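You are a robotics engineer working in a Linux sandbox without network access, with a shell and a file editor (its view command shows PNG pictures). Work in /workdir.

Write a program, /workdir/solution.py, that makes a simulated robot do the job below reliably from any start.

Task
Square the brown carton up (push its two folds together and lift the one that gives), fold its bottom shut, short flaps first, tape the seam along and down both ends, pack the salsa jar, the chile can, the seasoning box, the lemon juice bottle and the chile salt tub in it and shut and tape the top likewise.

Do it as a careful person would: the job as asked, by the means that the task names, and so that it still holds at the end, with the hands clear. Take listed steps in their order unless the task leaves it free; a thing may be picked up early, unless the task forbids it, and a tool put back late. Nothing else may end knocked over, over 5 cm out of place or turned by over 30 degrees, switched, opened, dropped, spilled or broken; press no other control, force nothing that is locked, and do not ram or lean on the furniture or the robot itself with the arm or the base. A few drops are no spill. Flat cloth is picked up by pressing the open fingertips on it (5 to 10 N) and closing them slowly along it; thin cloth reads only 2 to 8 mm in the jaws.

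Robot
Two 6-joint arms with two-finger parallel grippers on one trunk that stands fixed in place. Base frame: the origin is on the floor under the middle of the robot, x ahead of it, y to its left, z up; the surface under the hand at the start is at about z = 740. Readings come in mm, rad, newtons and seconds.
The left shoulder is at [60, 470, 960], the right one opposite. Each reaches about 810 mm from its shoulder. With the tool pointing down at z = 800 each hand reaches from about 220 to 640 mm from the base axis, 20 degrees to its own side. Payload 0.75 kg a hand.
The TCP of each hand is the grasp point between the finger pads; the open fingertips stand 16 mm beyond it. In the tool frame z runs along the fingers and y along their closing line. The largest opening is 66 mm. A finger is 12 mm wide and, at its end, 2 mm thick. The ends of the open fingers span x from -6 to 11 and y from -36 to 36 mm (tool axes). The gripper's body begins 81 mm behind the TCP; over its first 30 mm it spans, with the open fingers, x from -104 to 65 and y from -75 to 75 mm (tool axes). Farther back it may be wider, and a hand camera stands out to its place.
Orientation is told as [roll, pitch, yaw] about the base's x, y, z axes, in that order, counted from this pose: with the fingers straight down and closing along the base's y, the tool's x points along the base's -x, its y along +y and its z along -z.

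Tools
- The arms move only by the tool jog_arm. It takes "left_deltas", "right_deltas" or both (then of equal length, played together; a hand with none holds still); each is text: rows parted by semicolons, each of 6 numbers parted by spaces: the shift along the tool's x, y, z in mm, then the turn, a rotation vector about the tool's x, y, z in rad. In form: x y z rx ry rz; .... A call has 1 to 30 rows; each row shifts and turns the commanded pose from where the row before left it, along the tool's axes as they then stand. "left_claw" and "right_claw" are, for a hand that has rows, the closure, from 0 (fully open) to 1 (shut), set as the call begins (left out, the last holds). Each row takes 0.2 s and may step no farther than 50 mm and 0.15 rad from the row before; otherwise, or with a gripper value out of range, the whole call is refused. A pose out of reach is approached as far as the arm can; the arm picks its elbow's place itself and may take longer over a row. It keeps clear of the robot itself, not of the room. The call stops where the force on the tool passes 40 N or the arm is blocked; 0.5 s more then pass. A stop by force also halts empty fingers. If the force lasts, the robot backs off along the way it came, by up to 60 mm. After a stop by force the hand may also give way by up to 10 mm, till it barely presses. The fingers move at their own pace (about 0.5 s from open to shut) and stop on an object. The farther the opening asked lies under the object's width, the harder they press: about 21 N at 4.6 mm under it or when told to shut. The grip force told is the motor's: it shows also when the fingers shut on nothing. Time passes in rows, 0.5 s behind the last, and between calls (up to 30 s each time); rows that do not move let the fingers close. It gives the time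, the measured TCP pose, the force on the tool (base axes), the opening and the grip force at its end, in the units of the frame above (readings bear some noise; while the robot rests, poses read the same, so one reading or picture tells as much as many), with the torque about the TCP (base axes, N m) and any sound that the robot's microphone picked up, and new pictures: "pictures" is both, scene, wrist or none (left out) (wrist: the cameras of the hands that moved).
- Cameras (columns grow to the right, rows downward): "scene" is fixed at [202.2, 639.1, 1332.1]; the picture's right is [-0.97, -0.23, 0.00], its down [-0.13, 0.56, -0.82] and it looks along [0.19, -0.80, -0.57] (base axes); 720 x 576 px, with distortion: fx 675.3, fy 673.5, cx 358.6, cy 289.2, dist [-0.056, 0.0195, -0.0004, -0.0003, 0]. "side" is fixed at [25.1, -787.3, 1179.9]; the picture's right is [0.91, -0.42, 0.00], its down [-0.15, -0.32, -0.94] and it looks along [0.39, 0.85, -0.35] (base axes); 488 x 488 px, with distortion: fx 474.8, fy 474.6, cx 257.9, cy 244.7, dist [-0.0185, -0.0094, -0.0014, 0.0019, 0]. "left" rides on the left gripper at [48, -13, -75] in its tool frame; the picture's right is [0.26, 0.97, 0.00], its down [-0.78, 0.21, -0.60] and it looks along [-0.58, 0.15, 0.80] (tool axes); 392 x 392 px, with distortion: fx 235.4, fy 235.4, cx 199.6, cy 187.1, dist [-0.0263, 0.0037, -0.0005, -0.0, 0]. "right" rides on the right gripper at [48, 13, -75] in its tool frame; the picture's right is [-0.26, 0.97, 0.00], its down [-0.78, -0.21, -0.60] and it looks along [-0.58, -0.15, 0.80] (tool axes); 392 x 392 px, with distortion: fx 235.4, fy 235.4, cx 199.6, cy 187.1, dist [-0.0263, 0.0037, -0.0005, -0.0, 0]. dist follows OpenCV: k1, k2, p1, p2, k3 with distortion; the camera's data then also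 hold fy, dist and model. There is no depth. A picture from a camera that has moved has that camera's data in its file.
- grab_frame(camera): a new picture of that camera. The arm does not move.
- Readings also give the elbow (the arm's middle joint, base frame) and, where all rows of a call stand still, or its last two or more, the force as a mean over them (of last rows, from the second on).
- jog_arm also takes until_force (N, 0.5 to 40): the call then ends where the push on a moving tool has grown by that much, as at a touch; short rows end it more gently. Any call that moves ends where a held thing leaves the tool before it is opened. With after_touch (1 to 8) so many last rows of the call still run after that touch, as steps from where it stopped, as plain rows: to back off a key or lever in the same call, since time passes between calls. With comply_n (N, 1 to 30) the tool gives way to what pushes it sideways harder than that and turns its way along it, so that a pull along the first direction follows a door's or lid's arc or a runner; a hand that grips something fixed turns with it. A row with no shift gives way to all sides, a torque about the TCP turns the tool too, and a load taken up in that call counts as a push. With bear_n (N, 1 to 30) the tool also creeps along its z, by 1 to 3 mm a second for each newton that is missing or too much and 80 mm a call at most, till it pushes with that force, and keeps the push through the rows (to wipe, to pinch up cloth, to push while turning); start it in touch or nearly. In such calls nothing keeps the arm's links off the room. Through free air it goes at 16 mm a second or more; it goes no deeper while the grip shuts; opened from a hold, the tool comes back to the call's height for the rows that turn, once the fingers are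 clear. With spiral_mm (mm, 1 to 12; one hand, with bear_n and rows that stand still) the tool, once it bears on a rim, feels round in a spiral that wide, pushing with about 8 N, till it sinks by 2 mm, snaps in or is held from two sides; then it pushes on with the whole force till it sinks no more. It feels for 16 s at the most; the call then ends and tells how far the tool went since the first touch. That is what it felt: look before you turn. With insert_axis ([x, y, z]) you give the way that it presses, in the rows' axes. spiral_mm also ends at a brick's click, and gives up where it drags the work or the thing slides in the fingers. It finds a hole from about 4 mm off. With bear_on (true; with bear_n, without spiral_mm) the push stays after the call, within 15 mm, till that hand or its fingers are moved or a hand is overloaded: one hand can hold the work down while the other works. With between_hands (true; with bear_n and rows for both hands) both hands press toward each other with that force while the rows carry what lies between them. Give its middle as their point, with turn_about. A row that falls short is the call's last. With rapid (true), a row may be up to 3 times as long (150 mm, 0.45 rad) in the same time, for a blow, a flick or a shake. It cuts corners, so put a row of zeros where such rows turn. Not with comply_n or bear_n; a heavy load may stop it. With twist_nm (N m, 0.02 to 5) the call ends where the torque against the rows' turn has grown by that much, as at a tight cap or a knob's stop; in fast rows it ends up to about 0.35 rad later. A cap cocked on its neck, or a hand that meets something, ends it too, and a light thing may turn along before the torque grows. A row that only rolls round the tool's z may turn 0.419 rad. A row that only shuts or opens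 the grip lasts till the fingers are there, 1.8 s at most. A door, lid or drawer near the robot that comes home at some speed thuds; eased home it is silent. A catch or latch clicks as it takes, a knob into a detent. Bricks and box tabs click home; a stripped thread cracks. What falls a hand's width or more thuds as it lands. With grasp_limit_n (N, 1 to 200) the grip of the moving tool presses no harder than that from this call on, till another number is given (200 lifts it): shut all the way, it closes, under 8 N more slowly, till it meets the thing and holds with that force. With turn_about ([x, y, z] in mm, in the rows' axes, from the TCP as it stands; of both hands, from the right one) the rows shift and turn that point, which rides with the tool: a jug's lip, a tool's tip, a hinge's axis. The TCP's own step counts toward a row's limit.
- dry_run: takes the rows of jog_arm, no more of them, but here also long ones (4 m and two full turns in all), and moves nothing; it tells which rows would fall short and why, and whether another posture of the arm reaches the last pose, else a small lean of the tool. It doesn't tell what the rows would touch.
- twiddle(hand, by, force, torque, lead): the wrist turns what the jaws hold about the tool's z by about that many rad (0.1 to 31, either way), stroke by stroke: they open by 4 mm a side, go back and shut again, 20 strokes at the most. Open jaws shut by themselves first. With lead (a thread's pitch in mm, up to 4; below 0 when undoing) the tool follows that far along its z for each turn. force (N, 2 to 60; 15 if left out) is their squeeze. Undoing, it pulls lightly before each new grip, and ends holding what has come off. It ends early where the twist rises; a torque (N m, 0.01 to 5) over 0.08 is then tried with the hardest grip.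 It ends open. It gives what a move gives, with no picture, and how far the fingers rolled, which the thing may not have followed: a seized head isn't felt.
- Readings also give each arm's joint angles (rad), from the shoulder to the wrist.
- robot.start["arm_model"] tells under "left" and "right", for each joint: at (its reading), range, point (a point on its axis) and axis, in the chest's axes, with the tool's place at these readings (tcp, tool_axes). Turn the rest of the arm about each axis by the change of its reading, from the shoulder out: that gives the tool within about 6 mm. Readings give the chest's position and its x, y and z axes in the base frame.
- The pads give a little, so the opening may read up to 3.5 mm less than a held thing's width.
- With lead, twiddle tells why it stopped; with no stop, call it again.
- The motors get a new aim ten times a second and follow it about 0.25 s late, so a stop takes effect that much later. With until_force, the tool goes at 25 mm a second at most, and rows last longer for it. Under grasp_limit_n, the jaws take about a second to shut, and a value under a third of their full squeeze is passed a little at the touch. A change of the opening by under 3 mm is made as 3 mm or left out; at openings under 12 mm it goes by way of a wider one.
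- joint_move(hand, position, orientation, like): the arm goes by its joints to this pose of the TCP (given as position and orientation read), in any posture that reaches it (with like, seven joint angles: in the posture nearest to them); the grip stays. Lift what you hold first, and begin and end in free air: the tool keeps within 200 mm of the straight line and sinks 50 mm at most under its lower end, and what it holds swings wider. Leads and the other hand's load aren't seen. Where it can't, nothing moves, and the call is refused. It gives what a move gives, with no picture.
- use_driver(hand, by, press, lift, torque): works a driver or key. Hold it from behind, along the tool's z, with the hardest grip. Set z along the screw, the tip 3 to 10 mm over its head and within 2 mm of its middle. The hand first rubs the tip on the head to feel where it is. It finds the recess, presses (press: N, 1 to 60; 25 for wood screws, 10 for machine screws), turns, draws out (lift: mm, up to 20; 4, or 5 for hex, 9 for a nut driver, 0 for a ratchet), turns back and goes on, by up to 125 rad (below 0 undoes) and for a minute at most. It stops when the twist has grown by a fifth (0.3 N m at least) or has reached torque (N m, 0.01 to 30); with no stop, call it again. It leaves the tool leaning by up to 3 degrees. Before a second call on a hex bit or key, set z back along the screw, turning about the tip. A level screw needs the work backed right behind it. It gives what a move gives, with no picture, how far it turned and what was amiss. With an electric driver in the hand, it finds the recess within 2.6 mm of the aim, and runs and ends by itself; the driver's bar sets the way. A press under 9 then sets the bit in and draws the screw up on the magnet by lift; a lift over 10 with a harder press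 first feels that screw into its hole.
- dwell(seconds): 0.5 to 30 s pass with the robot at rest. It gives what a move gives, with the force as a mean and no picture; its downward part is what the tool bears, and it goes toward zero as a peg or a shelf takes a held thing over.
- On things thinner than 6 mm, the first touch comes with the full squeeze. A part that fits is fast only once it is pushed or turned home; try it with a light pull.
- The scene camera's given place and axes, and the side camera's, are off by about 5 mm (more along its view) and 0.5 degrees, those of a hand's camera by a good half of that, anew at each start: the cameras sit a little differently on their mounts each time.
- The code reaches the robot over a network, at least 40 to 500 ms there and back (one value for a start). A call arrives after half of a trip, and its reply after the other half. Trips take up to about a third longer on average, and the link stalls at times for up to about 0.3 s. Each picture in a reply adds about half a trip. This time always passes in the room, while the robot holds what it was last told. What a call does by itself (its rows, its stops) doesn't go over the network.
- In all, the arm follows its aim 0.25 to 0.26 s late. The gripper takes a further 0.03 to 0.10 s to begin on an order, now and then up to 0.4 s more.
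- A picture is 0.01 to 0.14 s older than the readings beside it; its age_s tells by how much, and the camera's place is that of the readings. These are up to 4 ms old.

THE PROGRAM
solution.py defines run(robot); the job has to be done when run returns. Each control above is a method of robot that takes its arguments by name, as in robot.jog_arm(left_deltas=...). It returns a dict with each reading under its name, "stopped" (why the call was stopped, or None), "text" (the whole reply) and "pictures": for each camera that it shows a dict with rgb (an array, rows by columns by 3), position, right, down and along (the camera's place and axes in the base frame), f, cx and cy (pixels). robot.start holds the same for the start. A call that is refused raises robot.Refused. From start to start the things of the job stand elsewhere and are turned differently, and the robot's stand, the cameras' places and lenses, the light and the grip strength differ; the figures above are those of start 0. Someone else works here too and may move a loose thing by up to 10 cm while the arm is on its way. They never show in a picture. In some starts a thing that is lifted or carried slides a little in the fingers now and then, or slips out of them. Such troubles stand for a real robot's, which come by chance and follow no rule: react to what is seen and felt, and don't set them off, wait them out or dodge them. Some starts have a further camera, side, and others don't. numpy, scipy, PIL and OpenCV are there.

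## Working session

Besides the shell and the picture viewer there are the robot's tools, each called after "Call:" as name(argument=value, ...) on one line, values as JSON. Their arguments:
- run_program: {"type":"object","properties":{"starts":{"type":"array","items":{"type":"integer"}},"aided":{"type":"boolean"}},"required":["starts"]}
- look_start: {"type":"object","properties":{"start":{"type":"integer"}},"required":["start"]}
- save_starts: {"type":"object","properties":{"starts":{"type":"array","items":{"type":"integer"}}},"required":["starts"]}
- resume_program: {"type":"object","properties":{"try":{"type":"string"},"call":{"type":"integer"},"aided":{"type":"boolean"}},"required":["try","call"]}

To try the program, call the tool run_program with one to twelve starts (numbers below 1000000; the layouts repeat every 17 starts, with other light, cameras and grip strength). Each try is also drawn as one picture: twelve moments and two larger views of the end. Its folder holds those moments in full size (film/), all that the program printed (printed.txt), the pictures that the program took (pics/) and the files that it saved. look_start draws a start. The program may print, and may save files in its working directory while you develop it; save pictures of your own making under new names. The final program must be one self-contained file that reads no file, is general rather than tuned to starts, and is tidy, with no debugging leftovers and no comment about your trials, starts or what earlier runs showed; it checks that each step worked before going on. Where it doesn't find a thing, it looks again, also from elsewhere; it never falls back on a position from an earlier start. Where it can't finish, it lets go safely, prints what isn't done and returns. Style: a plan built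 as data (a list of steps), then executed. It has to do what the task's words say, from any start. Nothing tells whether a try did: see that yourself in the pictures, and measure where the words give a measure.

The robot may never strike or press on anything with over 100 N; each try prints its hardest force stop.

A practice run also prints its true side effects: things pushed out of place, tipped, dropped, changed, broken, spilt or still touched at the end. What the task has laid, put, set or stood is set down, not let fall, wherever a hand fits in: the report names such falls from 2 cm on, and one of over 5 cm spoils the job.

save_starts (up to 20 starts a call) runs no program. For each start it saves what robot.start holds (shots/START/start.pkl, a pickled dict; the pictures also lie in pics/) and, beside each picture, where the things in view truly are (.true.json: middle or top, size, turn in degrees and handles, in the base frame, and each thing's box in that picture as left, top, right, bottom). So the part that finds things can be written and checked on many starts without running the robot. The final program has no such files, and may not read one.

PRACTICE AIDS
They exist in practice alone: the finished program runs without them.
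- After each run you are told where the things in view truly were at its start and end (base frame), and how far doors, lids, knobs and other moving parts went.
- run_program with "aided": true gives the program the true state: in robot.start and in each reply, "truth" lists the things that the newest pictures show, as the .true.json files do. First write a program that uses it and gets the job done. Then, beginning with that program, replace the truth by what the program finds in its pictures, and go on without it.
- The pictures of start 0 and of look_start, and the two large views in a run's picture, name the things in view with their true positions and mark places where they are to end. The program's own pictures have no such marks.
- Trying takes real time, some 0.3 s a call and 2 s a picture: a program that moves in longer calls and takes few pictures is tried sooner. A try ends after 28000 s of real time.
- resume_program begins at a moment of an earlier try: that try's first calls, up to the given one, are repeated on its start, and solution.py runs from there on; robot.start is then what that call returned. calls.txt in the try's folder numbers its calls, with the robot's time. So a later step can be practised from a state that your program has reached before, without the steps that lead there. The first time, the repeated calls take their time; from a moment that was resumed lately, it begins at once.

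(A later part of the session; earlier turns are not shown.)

View /tmp/m.png

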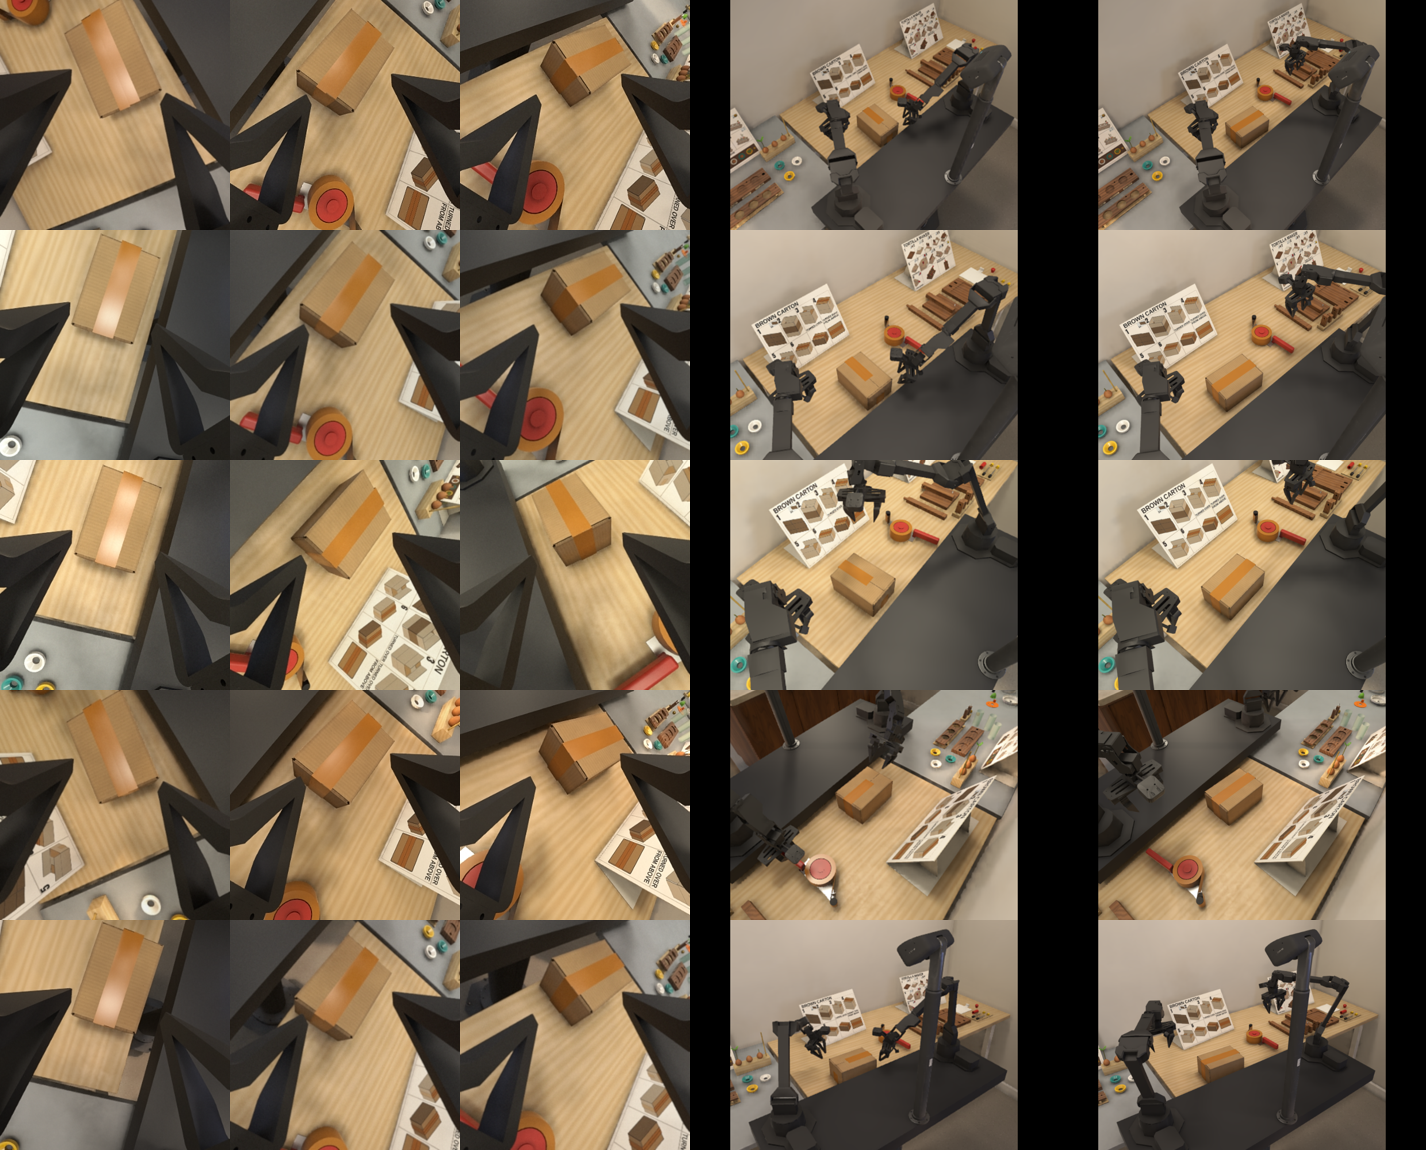

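Call:
run_program(starts=[1005,1006,1007,1008,1009])

```text
start 1005: the program ran to its end; ended at 1005 s after 573 calls; force stops 0; side effects: none; picture: runs/138_start1005/film.png
truly, at the start (base frame, mm): brown carton middle [353.0, 27.0, 742.0], turned -124.0 degrees; salsa jar middle [289.0, 231.0, 778.0], turned -88.0 degrees; brown carton inside top [313.0, 53.0, 813.0], turned -124.0 degrees; chile can middle [495.0, 304.0, 770.0], turned 64.0 degrees; seasoning box middle [411.0, 231.0, 779.0], turned 68.0 degrees; lemon juice bottle middle [545.0, -5.0, 782.0], turned -122.0 degrees; chile salt tub middle [498.0, -131.0, 781.0], turned -167.0 degrees; pressing plate middle [396.0, -657.0, 762.0], turned -90.0 degrees; tall press post middle [230.0, -677.0, 790.0], turned -90.0 degrees; tall press post middle [230.0, -581.0, 790.0], turned -90.0 degrees; short press post middle [230.0, -629.0, 778.0], turned -90.0 degrees; short press post middle [230.0, -725.0, 778.0], turned -90.0 degrees; post holder middle [230.0, -653.0, 750.0], turned -90.0 degrees; press lever middle [399.0, -513.0, 751.0], turned -90.0 degrees; bamboo stake middle [592.0, 470.0, 852.0], turned -90.0 degrees; sprouted avocado pit middle [591.0, 505.0, 807.0], turned -90.0 degrees
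truly, at the end (base frame, mm): brown carton middle [391.0, -9.0, 795.0], turned -98.0 degrees; salsa jar middle [286.0, 50.0, 785.0], turned 154.0 degrees; brown carton inside top [320.0, 2.0, 748.0], turned -98.0 degrees; chile can middle [274.0, -37.0, 777.0], turned 135.0 degrees; seasoning box middle [344.0, -7.0, 782.0], turned 172.0 degrees; lemon juice bottle middle [353.0, -60.0, 789.0], turned 160.0 degrees; chile salt tub middle [369.0, 47.0, 788.0], turned 84.0 degrees; red tape gun middle [357.0, -275.0, 769.0], turned 7.0 degrees; brown carton right top flap middle [309.0, -70.0, 844.0], turned to 89.9 degrees (shut 90.0, open 0.0); brown carton left top flap middle [331.0, 70.0, 844.0], turned to 89.9 degrees (shut 90.0, open 0.0); brown carton right wall middle [304.0, -106.0, 795.0], turned to 88.7 degrees (shut 90.0, open 0.0); brown carton left wall middle [336.0, 106.0, 795.0], turned to 88.7 degrees (shut 90.0, open 0.0); tall press post middle [230.0, -581.0, 790.0], turned -90.0 degrees; press lever middle [399.0, -513.0, 751.0], turned -90.0 degrees; brown carton back top flap middle [284.0, 4.0, 848.0], turned to 90.1 degrees (shut 90.0, open 0.0); brown carton front top flap middle [356.0, -4.0, 848.0], turned to 90.2 degrees (shut 90.0, open 0.0)
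truly, parts that move: brown carton back top flap turns from 90 (shut) to 0 (open) degrees: 0 at the start, -2.3 to 90.4 on the way, 90.1 at the end; brown carton left bottom flap turns from 90 (shut) to 0 (open) degrees: 0 at the start, 0 to 165.3 on the way, 89.7 at the end; brown carton back wall turns from 90 (shut) to 0 (open) degrees: 178 at the start, 45 to 178 on the way, 91.3 at the end; brown carton front bottom flap turns from 90 (shut) to 0 (open) degrees: 0 at the start, 0 to 90.3 on the way, 90 at the end; brown carton left wall turns from 90 (shut) to 0 (open) degrees: 2 at the start, 2 to 135 on the way, 88.7 at the end; brown carton right top flap turns from 90 (shut) to 0 (open) degrees: -0 at the start, -48.9 to 98 on the way, 89.9 at the end; brown carton right wall turns from 90 (shut) to 0 (open) degrees: 2 at the start, 2 to 135 on the way, 88.7 at the end; brown carton back bottom flap turns from 90 (shut) to 0 (open) degrees: 0 at the start, -13.5 to 90.3 on the way, 90 at the end
The carton is packed, shut and taped.

start 1006: the program ran to its end; ended at 1150 s after 576 calls; force stops 0; side effects: none; picture: runs/138_start1006/film.png
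truly, at the start (base frame, mm): brown carton middle [404.0, 55.0, 742.0], turned -89.0 degrees; salsa jar middle [427.0, 267.0, 778.0], turned -60.0 degrees; brown carton inside top [357.0, 54.0, 813.0], turned -89.0 degrees; chile can middle [629.0, 299.0, 770.0], turned -127.0 degrees; seasoning box middle [587.0, 184.0, 779.0], turned -15.0 degrees; lemon juice bottle middle [598.0, 68.0, 782.0], turned 70.0 degrees; chile salt tub middle [601.0, -116.0, 781.0], turned -91.0 degrees; brown carton back bottom flap middle [317.0, -87.0, 751.0], turned to 0.0 degrees (shut 90.0, open 0.0); brown carton right bottom flap middle [322.0, -122.0, 744.0], turned to -0.0 degrees (shut 90.0, open 0.0); brown carton back wall middle [406.0, -85.0, 751.0], turned to 178.0 degrees (shut 90.0, open 0.0); brown carton front bottom flap middle [315.0, 53.0, 742.0], turned to 0.0 degrees (shut 90.0, open 0.0); brown carton left wall middle [403.0, 90.0, 748.0], turned to 2.0 degrees (shut 90.0, open 0.0); brown carton left bottom flap middle [318.0, 88.0, 748.0], turned to 0.0 degrees (shut 90.0, open 0.0); brown carton right wall middle [407.0, -121.0, 744.0], turned to 2.0 degrees (shut 90.0, open 0.0); brown carton left top flap middle [488.0, 91.0, 748.0], turned to 0.0 degrees (shut 90.0, open 0.0); brown carton back top flap middle [495.0, -84.0, 751.0], turned to 0.0 degrees (shut 90.0, open 0.0)
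truly, at the end (base frame, mm): brown carton middle [389.0, -5.0, 795.0], turned -94.0 degrees; salsa jar middle [281.0, 46.0, 785.0], turned -115.0 degrees; brown carton inside top [317.0, 0.0, 748.0], turned -94.0 degrees; chile can middle [273.0, -46.0, 777.0], turned 28.0 degrees; seasoning box middle [340.0, -6.0, 782.0], turned -5.0 degrees; lemon juice bottle middle [349.0, -63.0, 789.0], turned 96.0 degrees; chile salt tub middle [363.0, 55.0, 788.0], turned -115.0 degrees; brown carton right top flap middle [310.0, -74.0, 844.0], turned to 90.0 degrees (shut 90.0, open 0.0); red tape gun middle [411.0, -282.0, 769.0], turned 6.0 degrees; brown carton right wall middle [309.0, -110.0, 795.0], turned to 87.4 degrees (shut 90.0, open 0.0); brown carton left top flap middle [324.0, 68.0, 844.0], turned to 90.0 degrees (shut 90.0, open 0.0); brown carton left wall middle [325.0, 104.0, 795.0], turned to 87.4 degrees (shut 90.0, open 0.0); tall press post middle [280.0, -581.0, 790.0], turned -90.0 degrees; brown carton back top flap middle [281.0, -3.0, 848.0], turned to 90.3 degrees (shut 90.0, open 0.0); brown carton front top flap middle [353.0, -3.0, 848.0], turned to 90.3 degrees (shut 90.0, open 0.0); press lever middle [449.0, -513.0, 751.0], turned -90.0 degrees
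truly, parts that move: brown carton back bottom flap turns from 90 (shut) to 0 (open) degrees: 0 at the start, -12.4 to 90.3 on the way, 90 at the end; brown carton right bottom flap turns from 90 (shut) to 0 (open) degrees: -0 at the start, -0 to 165 on the way, 89.7 at the end; brown carton back wall turns from 90 (shut) to 0 (open) degrees: 178 at the start, 45 to 178 on the way, 92.6 at the end; brown carton front bottom flap turns from 90 (shut) to 0 (open) degrees: 0 at the start, 0 to 90.3 on the way, 90 at the end; brown carton left wall turns from 90 (shut) to 0 (open) degrees: 2 at the start, 2 to 135 on the way, 87.4 at the end; brown carton left bottom flap turns from 90 (shut) to 0 (open) degrees: 0 at the start, 0 to 165.2 on the way, 89.7 at the end; brown carton right wall turns from 90 (shut) to 0 (open) degrees: 2 at the start, 2 to 135 on the way, 87.4 at the end; brown carton left top flap turns from 90 (shut) to 0 (open) degrees: 0 at the start, -48.8 to 98.5 on the way, 90 at the end
The carton is packed, shut and taped.

start 1007: the program ran to its end; ended at 1028 s after 568 calls; force stops 0; side effects: none; picture: runs/138_start1007/film.png
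truly, at the start (base frame, mm): brown carton middle [324.0, -75.0, 742.0], turned -84.0 degrees; salsa jar middle [461.0, 183.0, 778.0], turned 30.0 degrees; brown carton inside top [277.0, -80.0, 813.0], turned -84.0 degrees; chile can middle [288.0, 139.0, 770.0], turned 96.0 degrees; seasoning box middle [501.0, 21.0, 779.0], turned -35.0 degrees; lemon juice bottle middle [496.0, -117.0, 782.0], turned -69.0 degrees; chile salt tub middle [516.0, -221.0, 781.0], turned 165.0 degrees; brown carton back wall middle [340.0, -214.0, 751.0], turned to 178.0 degrees (shut 90.0, open 0.0); brown carton back top flap middle [428.0, -204.0, 751.0], turned to 0.0 degrees (shut 90.0, open 0.0); brown carton back bottom flap middle [251.0, -224.0, 751.0], turned to 0.0 degrees (shut 90.0, open 0.0); red tape gun middle [356.0, -383.0, 769.0], turned 5.0 degrees; brown carton front top flap middle [413.0, -65.0, 742.0], turned to 0.0 degrees (shut 90.0, open 0.0); brown carton left wall middle [320.0, -40.0, 748.0], turned to 2.0 degrees (shut 90.0, open 0.0); brown carton front bottom flap middle [236.0, -85.0, 742.0], turned to 0.0 degrees (shut 90.0, open 0.0); brown carton left top flap middle [405.0, -31.0, 748.0], turned to 0.0 degrees (shut 90.0, open 0.0); brown carton left bottom flap middle [236.0, -50.0, 748.0], turned to 0.0 degrees (shut 90.0, open 0.0)
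truly, at the end (base frame, mm): brown carton middle [388.0, -3.0, 795.0], turned -94.0 degrees; salsa jar middle [272.0, -40.0, 785.0], turned 56.0 degrees; brown carton inside top [316.0, 2.0, 748.0], turned -94.0 degrees; chile can middle [278.0, 49.0, 777.0], turned -19.0 degrees; seasoning box middle [338.0, -2.0, 782.0], turned -4.0 degrees; lemon juice bottle middle [347.0, -58.0, 789.0], turned -144.0 degrees; chile salt tub middle [360.0, 53.0, 788.0], turned 111.0 degrees; red tape gun middle [359.0, -381.0, 769.0], turned 4.0 degrees; brown carton right top flap middle [310.0, -70.0, 844.0], turned to 89.8 degrees (shut 90.0, open 0.0); brown carton left top flap middle [322.0, 72.0, 844.0], turned to 89.8 degrees (shut 90.0, open 0.0); brown carton right wall middle [308.0, -105.0, 795.0], turned to 89.2 degrees (shut 90.0, open 0.0); brown carton left wall middle [324.0, 108.0, 795.0], turned to 89.2 degrees (shut 90.0, open 0.0); white pit collar middle [441.0, 430.0, 749.0], turned -90.0 degrees; yellow pit collar middle [391.0, 515.0, 749.0], turned -90.0 degrees; bamboo stake middle [592.0, 370.0, 852.0], turned -90.0 degrees; brown carton back top flap middle [280.0, 3.0, 848.0], turned to 90.2 degrees (shut 90.0, open 0.0)
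truly, parts that move: brown carton back wall turns from 90 (shut) to 0 (open) degrees: 178 at the start, 45 to 178 on the way, 90.8 at the end; brown carton back top flap turns from 90 (shut) to 0 (open) degrees: 0 at the start, -1.9 to 90.2 on the way, 90.2 at the end; brown carton back bottom flap turns from 90 (shut) to 0 (open) degrees: 0 at the start, -14.7 to 90.3 on the way, 90 at the end; brown carton front top flap turns from 90 (shut) to 0 (open) degrees: 0 at the start, -0.6 to 90.2 on the way, 90.2 at the end; brown carton left wall turns from 90 (shut) to 0 (open) degrees: 2 at the start, 2 to 135 on the way, 89.2 at the end; brown carton front bottom flap turns from 90 (shut) to 0 (open) degrees: 0 at the start, -0.2 to 90.3 on the way, 90 at the end; brown carton left top flap turns from 90 (shut) to 0 (open) degrees: 0 at the start, -49.6 to 97.6 on the way, 89.8 at the end; brown carton left bottom flap turns from 90 (shut) to 0 (open) degrees: 0 at the start, 0 to 165.1 on the way, 89.7 at the end
The carton is packed, shut and taped.

start 1008: the program ran to its end; ended at 1088 s after 576 calls; force stops 0; side effects: none; picture: runs/138_start1008/film.png
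truly, at the start (base frame, mm): brown carton middle [305.0, -73.0, 742.0], turned -90.0 degrees; salsa jar middle [340.0, 204.0, 778.0], turned 38.0 degrees; brown carton inside top [258.0, -73.0, 813.0], turned -90.0 degrees; chile can middle [457.0, 158.0, 770.0], turned -110.0 degrees; seasoning box middle [502.0, -45.0, 779.0], turned 95.0 degrees; lemon juice bottle middle [493.0, -131.0, 782.0], turned -16.0 degrees; chile salt tub middle [487.0, -211.0, 781.0], turned -97.0 degrees; brown carton left wall middle [305.0, -37.0, 748.0], turned to 2.0 degrees (shut 90.0, open 0.0); brown carton left top flap middle [390.0, -38.0, 748.0], turned to 0.0 degrees (shut 90.0, open 0.0); brown carton left bottom flap middle [220.0, -37.0, 748.0], turned to 0.0 degrees (shut 90.0, open 0.0); brown carton front top flap middle [394.0, -73.0, 742.0], turned to 0.0 degrees (shut 90.0, open 0.0); brown carton back wall middle [305.0, -212.0, 751.0], turned to 178.0 degrees (shut 90.0, open 0.0); brown carton front bottom flap middle [216.0, -72.0, 742.0], turned to 0.0 degrees (shut 90.0, open 0.0); brown carton back top flap middle [394.0, -213.0, 751.0], turned to 0.0 degrees (shut 90.0, open 0.0); brown carton right wall middle [305.0, -248.0, 744.0], turned to 2.0 degrees (shut 90.0, open 0.0); brown carton back bottom flap middle [216.0, -212.0, 751.0], turned to 0.0 degrees (shut 90.0, open 0.0)
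truly, at the end (base frame, mm): brown carton middle [229.0, 4.0, 795.0], turned 88.0 degrees; red tape gun middle [370.0, -256.0, 767.0], turned 6.0 degrees; brown carton right top flap middle [304.0, 73.0, 844.0], turned to 90.0 degrees (shut 90.0, open 0.0); brown carton left top flap middle [299.0, -69.0, 844.0], turned to 90.0 degrees (shut 90.0, open 0.0); brown carton right wall middle [305.0, 109.0, 795.0], turned to 89.5 degrees (shut 90.0, open 0.0); brown carton left wall middle [298.0, -104.0, 795.0], turned to 89.5 degrees (shut 90.0, open 0.0); white pit collar middle [441.0, 430.0, 749.0], turned -90.0 degrees; yellow pit collar middle [391.0, 515.0, 749.0], turned -90.0 degrees; bamboo stake middle [592.0, 370.0, 852.0], turned -90.0 degrees; brown carton front top flap middle [265.0, 3.0, 848.0], turned to 90.3 degrees (shut 90.0, open 0.0); brown carton back top flap middle [337.0, 2.0, 848.0], turned to 90.3 degrees (shut 90.0, open 0.0); sprouted avocado pit middle [591.0, 405.0, 807.0], turned -90.0 degrees; teal pit collar middle [486.0, 515.0, 749.0], turned -90.0 degrees; bare avocado pit middle [591.0, 465.0, 809.0], turned -90.0 degrees; brown carton back wall middle [373.0, 0.0, 795.0], turned to 90.5 degrees (shut 90.0, open 0.0); press lever middle [399.0, -613.0, 751.0], turned -90.0 degrees
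truly, parts that move: brown carton left wall turns from 90 (shut) to 0 (open) degrees: 2 at the start, 2 to 135 on the way, 89.5 at the end; brown carton left top flap turns from 90 (shut) to 0 (open) degrees: 0 at the start, -48.8 to 98.2 on the way, 90 at the end; brown carton left bottom flap turns from 90 (shut) to 0 (open) degrees: 0 at the start, 0 to 165.4 on the way, 89.8 at the end; brown carton front top flap turns from 90 (shut) to 0 (open) degrees: 0 at the start, -0.1 to 90.3 on the way, 90.3 at the end; brown carton back wall turns from 90 (shut) to 0 (open) degrees: 178 at the start, 45 to 178 on the way, 90.5 at the end; brown carton front bottom flap turns from 90 (shut) to 0 (open) degrees: 0 at the start, 0 to 90.3 on the way, 90 at the end; brown carton back top flap turns from 90 (shut) to 0 (open) degrees: 0 at the start, -2.5 to 90.3 on the way, 90.3 at the end; brown carton right wall turns from 90 (shut) to 0 (open) degrees: 2 at the start, 2 to 135 on the way, 89.5 at the end
Trouble in the step "tape half of the top": the arm was stopped: stopped in row 11 (right hand): the held thing left the tool; the commanded pose is now the measured one
Trouble in the step "tape half of the top": 'glossy tape'
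Trouble in the step "tape half of the top": 'glossy tape'
Trouble in the step "tape half of the top": 'glossy tape'
Trouble in the step "tape half of the top": 'glossy tape'
Trouble in the step "tape half of the top": 'glossy tape'
Trouble in the step "tape half of the top": 'glossy tape'
Not done: tape half of the top; turn the carton round; tape the other half of the top; put the tape gun back

start 1009: the program ran to its end; ended at 1328 s after 686 calls; force stops 0; side effects: none; picture: runs/138_start1009/film.png
truly, at the start (base frame, mm): brown carton middle [315.0, 25.0, 742.0], turned -90.0 degrees; salsa jar middle [312.0, 266.0, 778.0], turned 62.0 degrees; brown carton inside top [268.0, 25.0, 813.0], turned -90.0 degrees; chile can middle [320.0, 184.0, 770.0], turned -88.0 degrees; seasoning box middle [506.0, 81.0, 779.0], turned -143.0 degrees; lemon juice bottle middle [441.0, 161.0, 782.0], turned 164.0 degrees; chile salt tub middle [530.0, -193.0, 781.0], turned 100.0 degrees; bamboo stake middle [592.0, 420.0, 852.0], turned -90.0 degrees; brown carton back wall middle [315.0, -115.0, 751.0], turned to 178.0 degrees (shut 90.0, open 0.0); brown carton back top flap middle [404.0, -115.0, 751.0], turned to 0.0 degrees (shut 90.0, open 0.0); brown carton right wall middle [315.0, -150.0, 744.0], turned to 2.0 degrees (shut 90.0, open 0.0); brown carton back bottom flap middle [226.0, -115.0, 751.0], turned to 0.0 degrees (shut 90.0, open 0.0); sprouted avocado pit middle [591.0, 455.0, 807.0], turned -90.0 degrees; brown carton front top flap middle [404.0, 25.0, 742.0], turned to 0.0 degrees (shut 90.0, open 0.0); brown carton left wall middle [315.0, 60.0, 748.0], turned to 2.0 degrees (shut 90.0, open 0.0); brown carton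 right bottom flap middle [230.0, -150.0, 744.0], turned to -0.0 degrees (shut 90.0, open 0.0)
truly, at the end (base frame, mm): brown carton middle [382.0, -6.0, 795.0], turned -96.0 degrees; salsa jar middle [267.0, -43.0, 785.0], turned -38.0 degrees; chile can middle [278.0, 50.0, 777.0], turned 136.0 degrees; seasoning box middle [332.0, -4.0, 782.0], turned -7.0 degrees; lemon juice bottle middle [342.0, -64.0, 789.0], turned -103.0 degrees; chile salt tub middle [357.0, 51.0, 788.0], turned 63.0 degrees; red tape gun middle [360.0, -329.0, 769.0], turned 5.0 degrees; brown carton right top flap middle [302.0, -72.0, 844.0], turned to 90.0 degrees (shut 90.0, open 0.0); brown carton right wall middle [299.0, -108.0, 795.0], turned to 87.6 degrees (shut 90.0, open 0.0); brown carton left top flap middle [319.0, 69.0, 844.0], turned to 90.0 degrees (shut 90.0, open 0.0); brown carton left wall middle [321.0, 105.0, 795.0], turned to 87.6 degrees (shut 90.0, open 0.0); white pit collar middle [441.0, 480.0, 749.0], turned -90.0 degrees; brown carton back top flap middle [274.0, 0.0, 848.0], turned to 90.3 degrees (shut 90.0, open 0.0); brown carton front top flap middle [347.0, -2.0, 848.0], turned to 90.3 degrees (shut 90.0, open 0.0); bamboo stake middle [592.0, 420.0, 852.0], turned -90.0 degrees; press lever middle [399.0, -563.0, 751.0], turned -90.0 degrees
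truly, parts that move: brown carton back wall turns from 90 (shut) to 0 (open) degrees: 178 at the start, 45 to 178 on the way, 92.4 at the end; brown carton back top flap turns from 90 (shut) to 0 (open) degrees: 0 at the start, -2.5 to 90.4 on the way, 90.3 at the end; brown carton right wall turns from 90 (shut) to 0 (open) degrees: 2 at the start, 2 to 135 on the way, 87.6 at the end; brown carton back bottom flap turns from 90 (shut) to 0 (open) degrees: 0 at the start, -15.1 to 90.3 on the way, 90 at the end; brown carton front top flap turns from 90 (shut) to 0 (open) degrees: 0 at the start, -1.7 to 90.4 on the way, 90.3 at the end; brown carton left wall turns from 90 (shut) to 0 (open) degrees: 2 at the start, 2 to 135 on the way, 87.6 at the end; brown carton right bottom flap turns from 90 (shut) to 0 (open) degrees: -0 at the start, -0 to 161.6 on the way, 89.7 at the end; brown carton right top flap turns from 90 (shut) to 0 (open) degrees: -0 at the start, -51.1 to 97.9 on the way, 90 at the end
Trouble in the step "tape half of the bottom": the arm was stopped: stopped in row 4 (right hand): the held thing left the tool; the commanded pose is now the measured one
Trouble in the step "tape the other half of the bottom": the arm was stopped: stopped in row 5 (right hand): the held thing left the tool; the commanded pose is now the measured one
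The carton is packed, shut and taped.
```

```bash
cd /workdir && grep -n "glossy" src/*.py; python3 dev/ends.py 138; cat src/l_tape.py; cat src/c_view.py
```

```text
src/c_view.py:85:        found = 1.3 * self.share('orange') - 0.2 * against if colour == 'glossy tape' else self.share(colour) - against
src/g_things.py:158:        self.model.parts[1:2] = [('glossy tape', lathe((54, 5), (54, 53), at=GUN_ROLL)), ('glossy tape', span), (None, plate),
src/g_things.py:180:                cv2.fillConvexPoly(labels, cv2.convexHull(outline), (None, 'red', 'glossy tape').index(colour), shift=4)
src/g_things.py:181:            total += 2 * evidence['red'][labels == 1].sum() + evidence['glossy tape'][labels == 2].sum()
138_start1005 138_start1006 138_start1007 138_start1008 138_start1009 GUN_SEAT = np.array([3.0, 3.0, 15.0, 0.0, 0.0, 0.0])
GUN_IN_LINE = np.array([[0.0, 0.0, -1.0], [0.0, 1.0, 0.0], [1.0, 0.0, 0.0]])


def gun_grasp(gun):
    """The grasp of the handle from above, with the hand's camera behind it, or before it if the gun lies on its hub."""
    (place, frame), flat = gun.upset, about(2, rad(gun.yaw))
    return gun.foot + flat @ (place + frame @ GUN_GRIP) + 6 * UP, axes(-UP, x=-frame[2, 2] * flat[:, 0])


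def gun_hold(pivot, rock, slip, twist=0.0, x=0.0, y=0.0):
    """The gun's origin and axes in the tool's, when it has swung, rocked and slid so far from lying along the fingers."""
    frame = about(1, rad(pivot)) @ about(0, rad(rock)) @ about(2, rad(twist)) @ GUN_IN_LINE
    return np.array([x, y, 8.0]) - frame @ (GUN_GRIP + [8 - slip, 0, 0]), frame


def carry_gun(job, values):
    job.gun.seat, job.gun.hold = np.array(values, float), gun_hold(*values)
    origin, frame = job.gun.hold
    job.arms['right'].carry([solid.moved(origin, frame) for solid in job.gun.solids], origin + frame @ GUN_ROLLER)


def measure_gun(job, pictures):
    """See from its red and orange parts how the gun sits in the fingers."""
    place, frame = job.arms['right'].pose
    parts = [('red', Block((-65, -17, 29), (40, 9, 14)).corners()), ('orange', lathe((54, 5), (54, 53), at=GUN_ROLL)),
             ('orange', np.vstack([lathe((12, 5), (12, 53), at=GUN_ROLLER[:2]), [(108, -10, 5), (108, -10, 53)]])),
             ('red', lathe((38, 54), at=GUN_ROLL))]
    views = []
    for picture, pose in job.views(pictures):
        shares = {colour: picture.share(colour) for colour in ('red', 'orange')}
        other = (1 - np.maximum(*shares.values())) * (picture.blind == 0)
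        facing = (pose[0] - place) @ frame @ job.gun.hold[1][:, 2] > 60
        views.append((picture, pose, parts[:3 + int(facing)], {colour: row_sums(share - other) for colour, share in shares.items()}))

    def misfit(values):
        origin, axes_in_tool = gun_hold(*values)
        total = 25 * np.sum(((values - GUN_SEAT) / [12, 6, 14, 2, 4, 3]) ** 2)
        for picture, pose, shown, sums in views:
            for colour, points in shown:
                pixels = picture.project(place + (origin + points @ axes_in_tool.T) @ frame.T, pose)[0]
                total -= sum_within(sums[colour], pixels)
        return total

    carry_gun(job, descend(misfit, descend(misfit, job.gun.seat, 6.0), 2.0))
    return -misfit(job.gun.seat) / len(views)


def sight_gun(job):
    """Hold the gun over the carton and look at both."""
    rig = job.rig
    rig.travel(rolling(job, 75, 70, 45), pace=0.8)
    place, frame = job.arms['right'].pose
    at = place + frame @ (job.gun.hold[0] + job.gun.hold[1] @ [*GUN_ROLL, 29])
    pictures = job.look({'left': job.viewpoint('left', at, 350, (108, 120), (25, 37), (150, 180, 210))})
    pictures += job.look({'left': job.viewpoint('left', at + (job.carton.middle - at) / 5, 330, (58, 68), (25, 37), range(120, 300, 30))})
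    score = measure_gun(job, pictures)
    require(score > 300, 'the tape gun is not in the hand')
    job.accept(job.locate(pictures, {}, 12))


def take_gun(job):
    if job.gun.name not in job.rig.things:
        find_gun(job)
    pick(job, job.gun, lambda: ('right', gun_grasp(job.gun)))
    raise_gun(job, job.gun)


def raising(grasp, yaw):
    """The tool's poses that raise the lying gun about its nose, and the one that lifts it off the table."""
    ahead = heading(yaw)
    way = [raised(grasp, 246 * (ahead + mix(-ahead, UP, angle)) - angle / 2 * ahead) for angle in (15, 30, 45, 62)]
    return way + [raised(way[-1], 85 * UP - 10 * ahead)]


def raise_gun(job, gun):
    """Raise the gun, gripped as it lies, and let it swing down in line with the fingers."""
    rig, way = job.rig, [{'right': pose} for pose in raising(job.arms['right'].target, gun.yaw)]
    job.arms['right'].carry([])
    rig.go(*way[:-1], step=15)
    rig.go(way[-1], step=15)
    rig.claw({'right': 0}, rows=6, grasp_limit_n=13)
    rig.claw({'right': 0}, rows=3, grasp_limit_n=200)
    require(job.arms['right'].gap > 12, 'the tape gun is not in the hand')
    carry_gun(job, GUN_SEAT)


def lay_gun(job):
    """Set the gun's nose on the table where it lay, and let it turn in the fingers till it lies there again."""
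    rig, gun = job.rig, job.gun
    foot, yaw = job.gun_home
    grip, nose, flat = GUN_GRIP + [8 - gun.seat[2], 0, 0], np.array([153.0, 0.0, 4.0]), about(2, rad(yaw))

    def laying(slope, lean, height=0.0):
        place = foot + flat @ (nose + about(1, rad(slope)) @ (grip - nose)) + height * UP
        return {'right': backed((place, axes(mix(-UP, flat[:, 0], lean), y=flat[:, 1])), 8)}

    rig.travel(laying(66, 26, 35), pace=0.8)
    rig.go(laying(66, 26, 8), laying(60, 26), laying(52, 24), step=8)
    rig.go(laying(40, 18), laying(28, 10), laying(16, 3), laying(7, 0), step=16, claw={'right': 0}, grasp_limit_n=15)
    rig.go(laying(0, 0), step=8)
    rig.claw({'right': 66}, grasp_limit_n=200)
    job.arms['right'].carry([])
    gun.foot, gun.yaw = foot, yaw
    rig.shift({'right': 80.0})
    if not gun.find(job.views([rig.picture('right')]), near=foot):
        find_gun(job)
    job.note(gun)


def rolling(job, at, height, pitch, across=0.0):
    """The tool's pose that has the gun's roller so far along the seam and so high over it, the handle leading."""
    middle, along, far = standing(job.carton)
    frame = axes(far, x=mix(-UP, -along, pitch)) @ job.gun.hold[1].T
    return {'right': (middle + at * along + across * far + (55 + height) * UP - frame @ job.arms['right'].point, frame)}


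class Stroke:
    """The gun's roller on its way over the carton; places are along the seam, over the top and across the seam."""
    TOP, WALL = 12.0, 121.0

    def __init__(self, job, across):
        self.job, self.rig, self.arm = job, job.rig, job.arms['right']
        middle, along, far = standing(job.carton)
        self.origin, self.ways = middle + 55 * UP, np.array([along, UP, far])
        self.across, self.bias = across, np.zeros(3)

    def to(self, at, height, pitch, inward=0.0, down=0.0):
        """Roll to a place, pressing with so many newtons; returns by how much the roller misses it."""
        aim = np.array([at, height, self.across]) + self.bias
        self.rig.go(rolling(self.job, *aim[:2], pitch, aim[2]), step=6, swing=0.07,
                    push={'right': -inward * self.ways[0] - down * UP})
        place, frame = self.arm.pose
        reached = self.ways @ (place + frame @ self.arm.point - self.origin)
        self.bias[2] = np.clip(self.bias[2] - 0.5 * (reached[2] - self.across), -10, 10)
        return reached - aim

    def on_top(self, at, pitch):
        miss = self.to(at, self.TOP, pitch, down=8)[1]
        self.bias[1] = np.clip(self.bias[1] + 0.6 * miss, -5, 6)

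    def on_wall(self, height):
        miss = self.to(self.WALL - 8, height, 66, inward=8)[0] - 8
        self.bias[0] = np.clip(self.bias[0] + 0.8 * miss, -12, 10)

    def rock(self, angle):
        """Note that the gun has rocked to one end of its play in the fingers."""
        self.job.gun.seat[1] = angle
        carry_gun(self.job, self.job.gun.seat)


def run_tape(job, across):
    """Lay a strip from the middle of the seam to its right end and down the wall, and cut it on the blade."""
    rig, stroke = job.rig, Stroke(job, across)
    stroke.rock(-1.0)
    rig.go(rolling(job, -24, 44, 40), step=20)
    rig.settle('right')
    for at, pitch in ((-24, 40), (-21, 40), (15, 40), (60, 42), (100, 44)):
        stroke.on_top(at, pitch)
    stroke.bias[1] = 0
    stroke.rock(3.5)
    for at, height, pitch in ((96, 15, 48), (134, 13, 60), (134, -22, 66)):
        stroke.to(at, height, pitch)
    stroke.rock(7.8)
    for height in (-31, -35, -50):
        stroke.on_wall(height)
    stroke.to(stroke.WALL - 3, -48, 48, inward=4)
    stroke.to(stroke.WALL - 2, -44, 29, inward=3)


def taped(job, pictures):
    """Whether pictures show tape on both long flaps from the middle to the right end, and on the wall under it."""
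    middle, along, far = standing(job.carton)
    spots = [(middle + at * along + 57 * UP, UP) for at in range(0, 100, 12)]
    spots += [(middle + 109 * along + height * UP, along) for height in (40, 30, 20)]
    gains = []
    for (spot, face), side in itertools.product(spots, (-1, 1)):
        found = []
        for picture, pose in job.views(pictures):
            pixels, depth = picture.project(spot + side * np.outer([9, 13, 40, 52], far), pose)
            if picture.shows(pixels, depth).all() and unit(pose[0] - spot) @ face > 0.3:
                warmth = picture.sample(picture.tones, pixels[None])[0][:, 1:].sum(1)
                found.append(warmth[:2].mean() - warmth[2:].mean())
        gains.append(max(found, default=np.nan))
    return np.nanmin(gains) > 0.3 and np.isfinite(gains[-6:]).sum() > 2


def tape_half(job):
    """Hold the long flaps shut and tape them from the middle to the right end and down the wall."""
    rig, flaps = job.rig, list(long_flaps(job.carton).values())
    for across in (0, 0, -6, 6):
        if not job.strip_unchecked:
            centre(job)
            take_gun(job)
            sight_gun(job)
            hold_shut(job)
            run_tape(job, across)
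            job.strip_unchecked = True
            rig.go(rolling(job, 145, -40, 30), rolling(job, 155, 70, 40), step=12)
            rig.shift({'left': 60.0})
            lay_gun(job)
        return_gun(job)
        end = job.carton.middle + 70 * standing(job.carton)[1] + 30 * UP
        pictures = job.look({hand: job.viewpoint(hand, job.carton.middle) for hand in HANDS})
        pictures += job.look({'right': job.viewpoint('right', end, 270, (75, 90, 105), (32, 42))})
        job.strip_unchecked = False
        if job.accept(job.locate(pictures, {}, 24)) and taped(job, pictures):
            job.taped_end = right_end(job.carton)
            return
        job.observe(dict.fromkeys(flaps, (30, 92)))
        if min(job.carton.angles[flap] for flap in flaps) < 40:
            fold_long_flaps(job)
    raise Trouble('the tape does not take')
class Picture:
    """One picture with its camera's lens and its place as told."""

    def __init__(self, camera, data, joints, cast):
        self.camera, self.joints, self.cast = camera, joints, cast
        self.rgb = np.ascontiguousarray(data['rgb'])
        u, _, vt = np.linalg.svd(np.column_stack([data['right'], data['down'], data['along']]))
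        self.told = (np.array(data['position'], float), u @ vt)
        self.focal = np.array([data['f'], data.get('fy', data['f'])], float)
        self.middle = np.array([data['cx'], data['cy']], float)
        self.lens = np.array(data.get('dist', np.zeros(5)), float)
        self.size = np.array(self.rgb.shape[1::-1])
        logs = np.log(cv2.GaussianBlur(self.rgb.astype(np.float32), (0, 0), 0.8) + 10)
        r, g, b = logs[..., 0], logs[..., 1], logs[..., 2]
        self.tones = np.dstack([(r + g + b) / 3, r - g, g - b])
        self.blind = np.zeros(self.rgb.shape[:2], np.uint8)

    def project(self, points, pose):
        """Pixels of points, and their depths."""
        local = (points - pose[0]) @ pose[1]
        depth = local[..., 2]
        x, y = local[..., 0] / np.maximum(depth, 1), local[..., 1] / np.maximum(depth, 1)
        k1, k2, p1, p2, k3 = self.lens
        rr = np.minimum(x * x + y * y, 2.5)
        gain = 1 + rr * (k1 + rr * (k2 + rr * k3))
        bent = np.stack([x * gain + 2 * p1 * x * y + p2 * (rr + 2 * x * x),
                         y * gain + p1 * (rr + 2 * y * y) + 2 * p2 * x * y], -1)
        return bent * self.focal + self.middle, depth

    def rays(self, pixels, pose):
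        matrix = np.array([[self.focal[0], 0, self.middle[0]], [0, self.focal[1], self.middle[1]], [0, 0, 1]])
        flat = cv2.undistortPoints(np.asarray(pixels, float).reshape(-1, 1, 2), matrix, self.lens).reshape(-1, 2)
        rays = np.c_[flat, np.ones(len(flat))] @ pose[1].T
        return rays / np.linalg.norm(rays, axis=1, keepdims=True)

    def sample(self, image, pixels):
        """Values of an image at pixels (rows by columns by 2)."""
        pixels = np.clip(pixels, -5, 2000).astype(np.float32)
        return cv2.remap(image, pixels[..., 0], pixels[..., 1], cv2.INTER_LINEAR, borderMode=cv2.BORDER_REPLICATE)

    def shows(self, pixels, depth, border=3):
        """Which pixels lie in the picture and not behind the fingers."""
        inside = (depth > 60) & ((pixels >= border) & (pixels < self.size - border)).all(-1)
        at = np.clip(pixels, 0, self.size - 1).astype(int)
        return inside & (self.blind[at[..., 1], at[..., 0]] == 0)

    def hide(self, points, pose, margin):
        """Mark what a convex body with these corners covers."""
        pixels, depth = self.project(points, pose)
        pixels = pixels[depth > 8]
        if len(pixels) > 2:
            hull = cv2.convexHull(np.clip(pixels, -3000, 3000).astype(np.int32))
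            cv2.fillConvexPoly(self.blind, hull, 1)
            cv2.polylines(self.blind, [hull], True, 1, 2 * margin)

    def edge_maps(self, reach):
        """For eight directions, how much an edge runs that way near each pixel."""
        across, down = (cv2.Sobel(self.tones, -1, *order) * np.float32([0.25, 0.6, 0.25]) for order in ((1, 0), (0, 1)))
        maps = []
        for angle in np.arange(8) * np.pi / 8:
            strength = ((down * np.cos(angle) - across * np.sin(angle)) ** 2).sum(-1).astype(np.float32)
            maps.append(strength / (strength + 0.1 ** 2))
        disc = cv2.getStructuringElement(cv2.MORPH_ELLIPSE, (2 * reach + 1,) * 2)
        maps = [cv2.blur(cv2.dilate(np.maximum(maps[k] - maps[k - 4], 0), disc), (reach + 1,) * 2) for k in range(8)]
        return np.array(maps)

    def share(self, colour):
        """For each pixel, how surely it has a colour (0 to 1)."""
        red, yellow = self.tones[..., 1] - self.cast[0], self.tones[..., 2] - self.cast[1]
        shares = {'red': lambda: ramp(red - yellow, 0.1, 0.4) * ramp(red, 0.35, 0.6),
                  'orange': lambda: ramp(red, 0.32, 0.45) * ramp(yellow, 0.48, 0.72),
                  'yellow': lambda: ramp(yellow - red, 0.28, 0.52) * ramp(red, -0.15, 0.0),
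                  'gold': lambda: np.maximum(self.share('yellow'), ramp(self.tones[..., 0], 5.38, 5.48)),
                  'green': lambda: ramp(red, 0.05, -0.2) * ramp(yellow, 0.15, 0.35),
                  'blue': lambda: ramp(red + yellow, 0.1, -0.25),
                  'black': lambda: ramp(np.abs(red - 0.06) + np.abs(yellow - 0.1), 0.4, 0.22) * ramp(self.tones[..., 0], 4.9, 4.6),
                  'grey': lambda: 0.8 * ramp(np.abs(red - 0.05) + np.abs(yellow - 0.11), 0.27, 0.15),
                  'brown': lambda: ramp(red + yellow, 0.31, 0.43) * ramp(red + yellow, 1.15, 0.85)
                  * ramp(np.abs(yellow - red - 0.14), 0.38, 0.18)}
        return shares[colour]()

    def evidence(self, colour):
        """For each pixel: 1 where it has a colour, below 0 where it is wood, card or ledge, 0 where it tells nothing."""
        against = np.maximum(self.share('brown'), 0 if colour in ('black', 'grey') else 0.35 * self.share('black'))
        found = 1.3 * self.share('orange') - 0.2 * against if colour == 'glossy tape' else self.share(colour) - against
        return (found * (self.blind == 0)).astype(np.float32)


def row_sums(image):
    return np.cumsum(np.pad(image, 1), axis=1, dtype=np.float32)


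def sum_within(sums, pixels):
    """The sum of an image, given by its row sums, over the convex hull of some pixels."""
    hull = cv2.convexHull(np.clip(pixels, -400, 1200).astype(np.float32))[:, 0]
    sides = np.roll(hull, -1, axis=0) - hull
    points = (hull[:, None] + sides[:, None] * ((np.arange(12) + 0.5) / 12)[:, None] + [0.5, 1]).astype(np.float32)
    return float(cv2.remap(sums, points[..., 0], points[..., 1], cv2.INTER_LINEAR, borderMode=cv2.BORDER_REPLICATE).mean(1) @ sides[:, 1])
```

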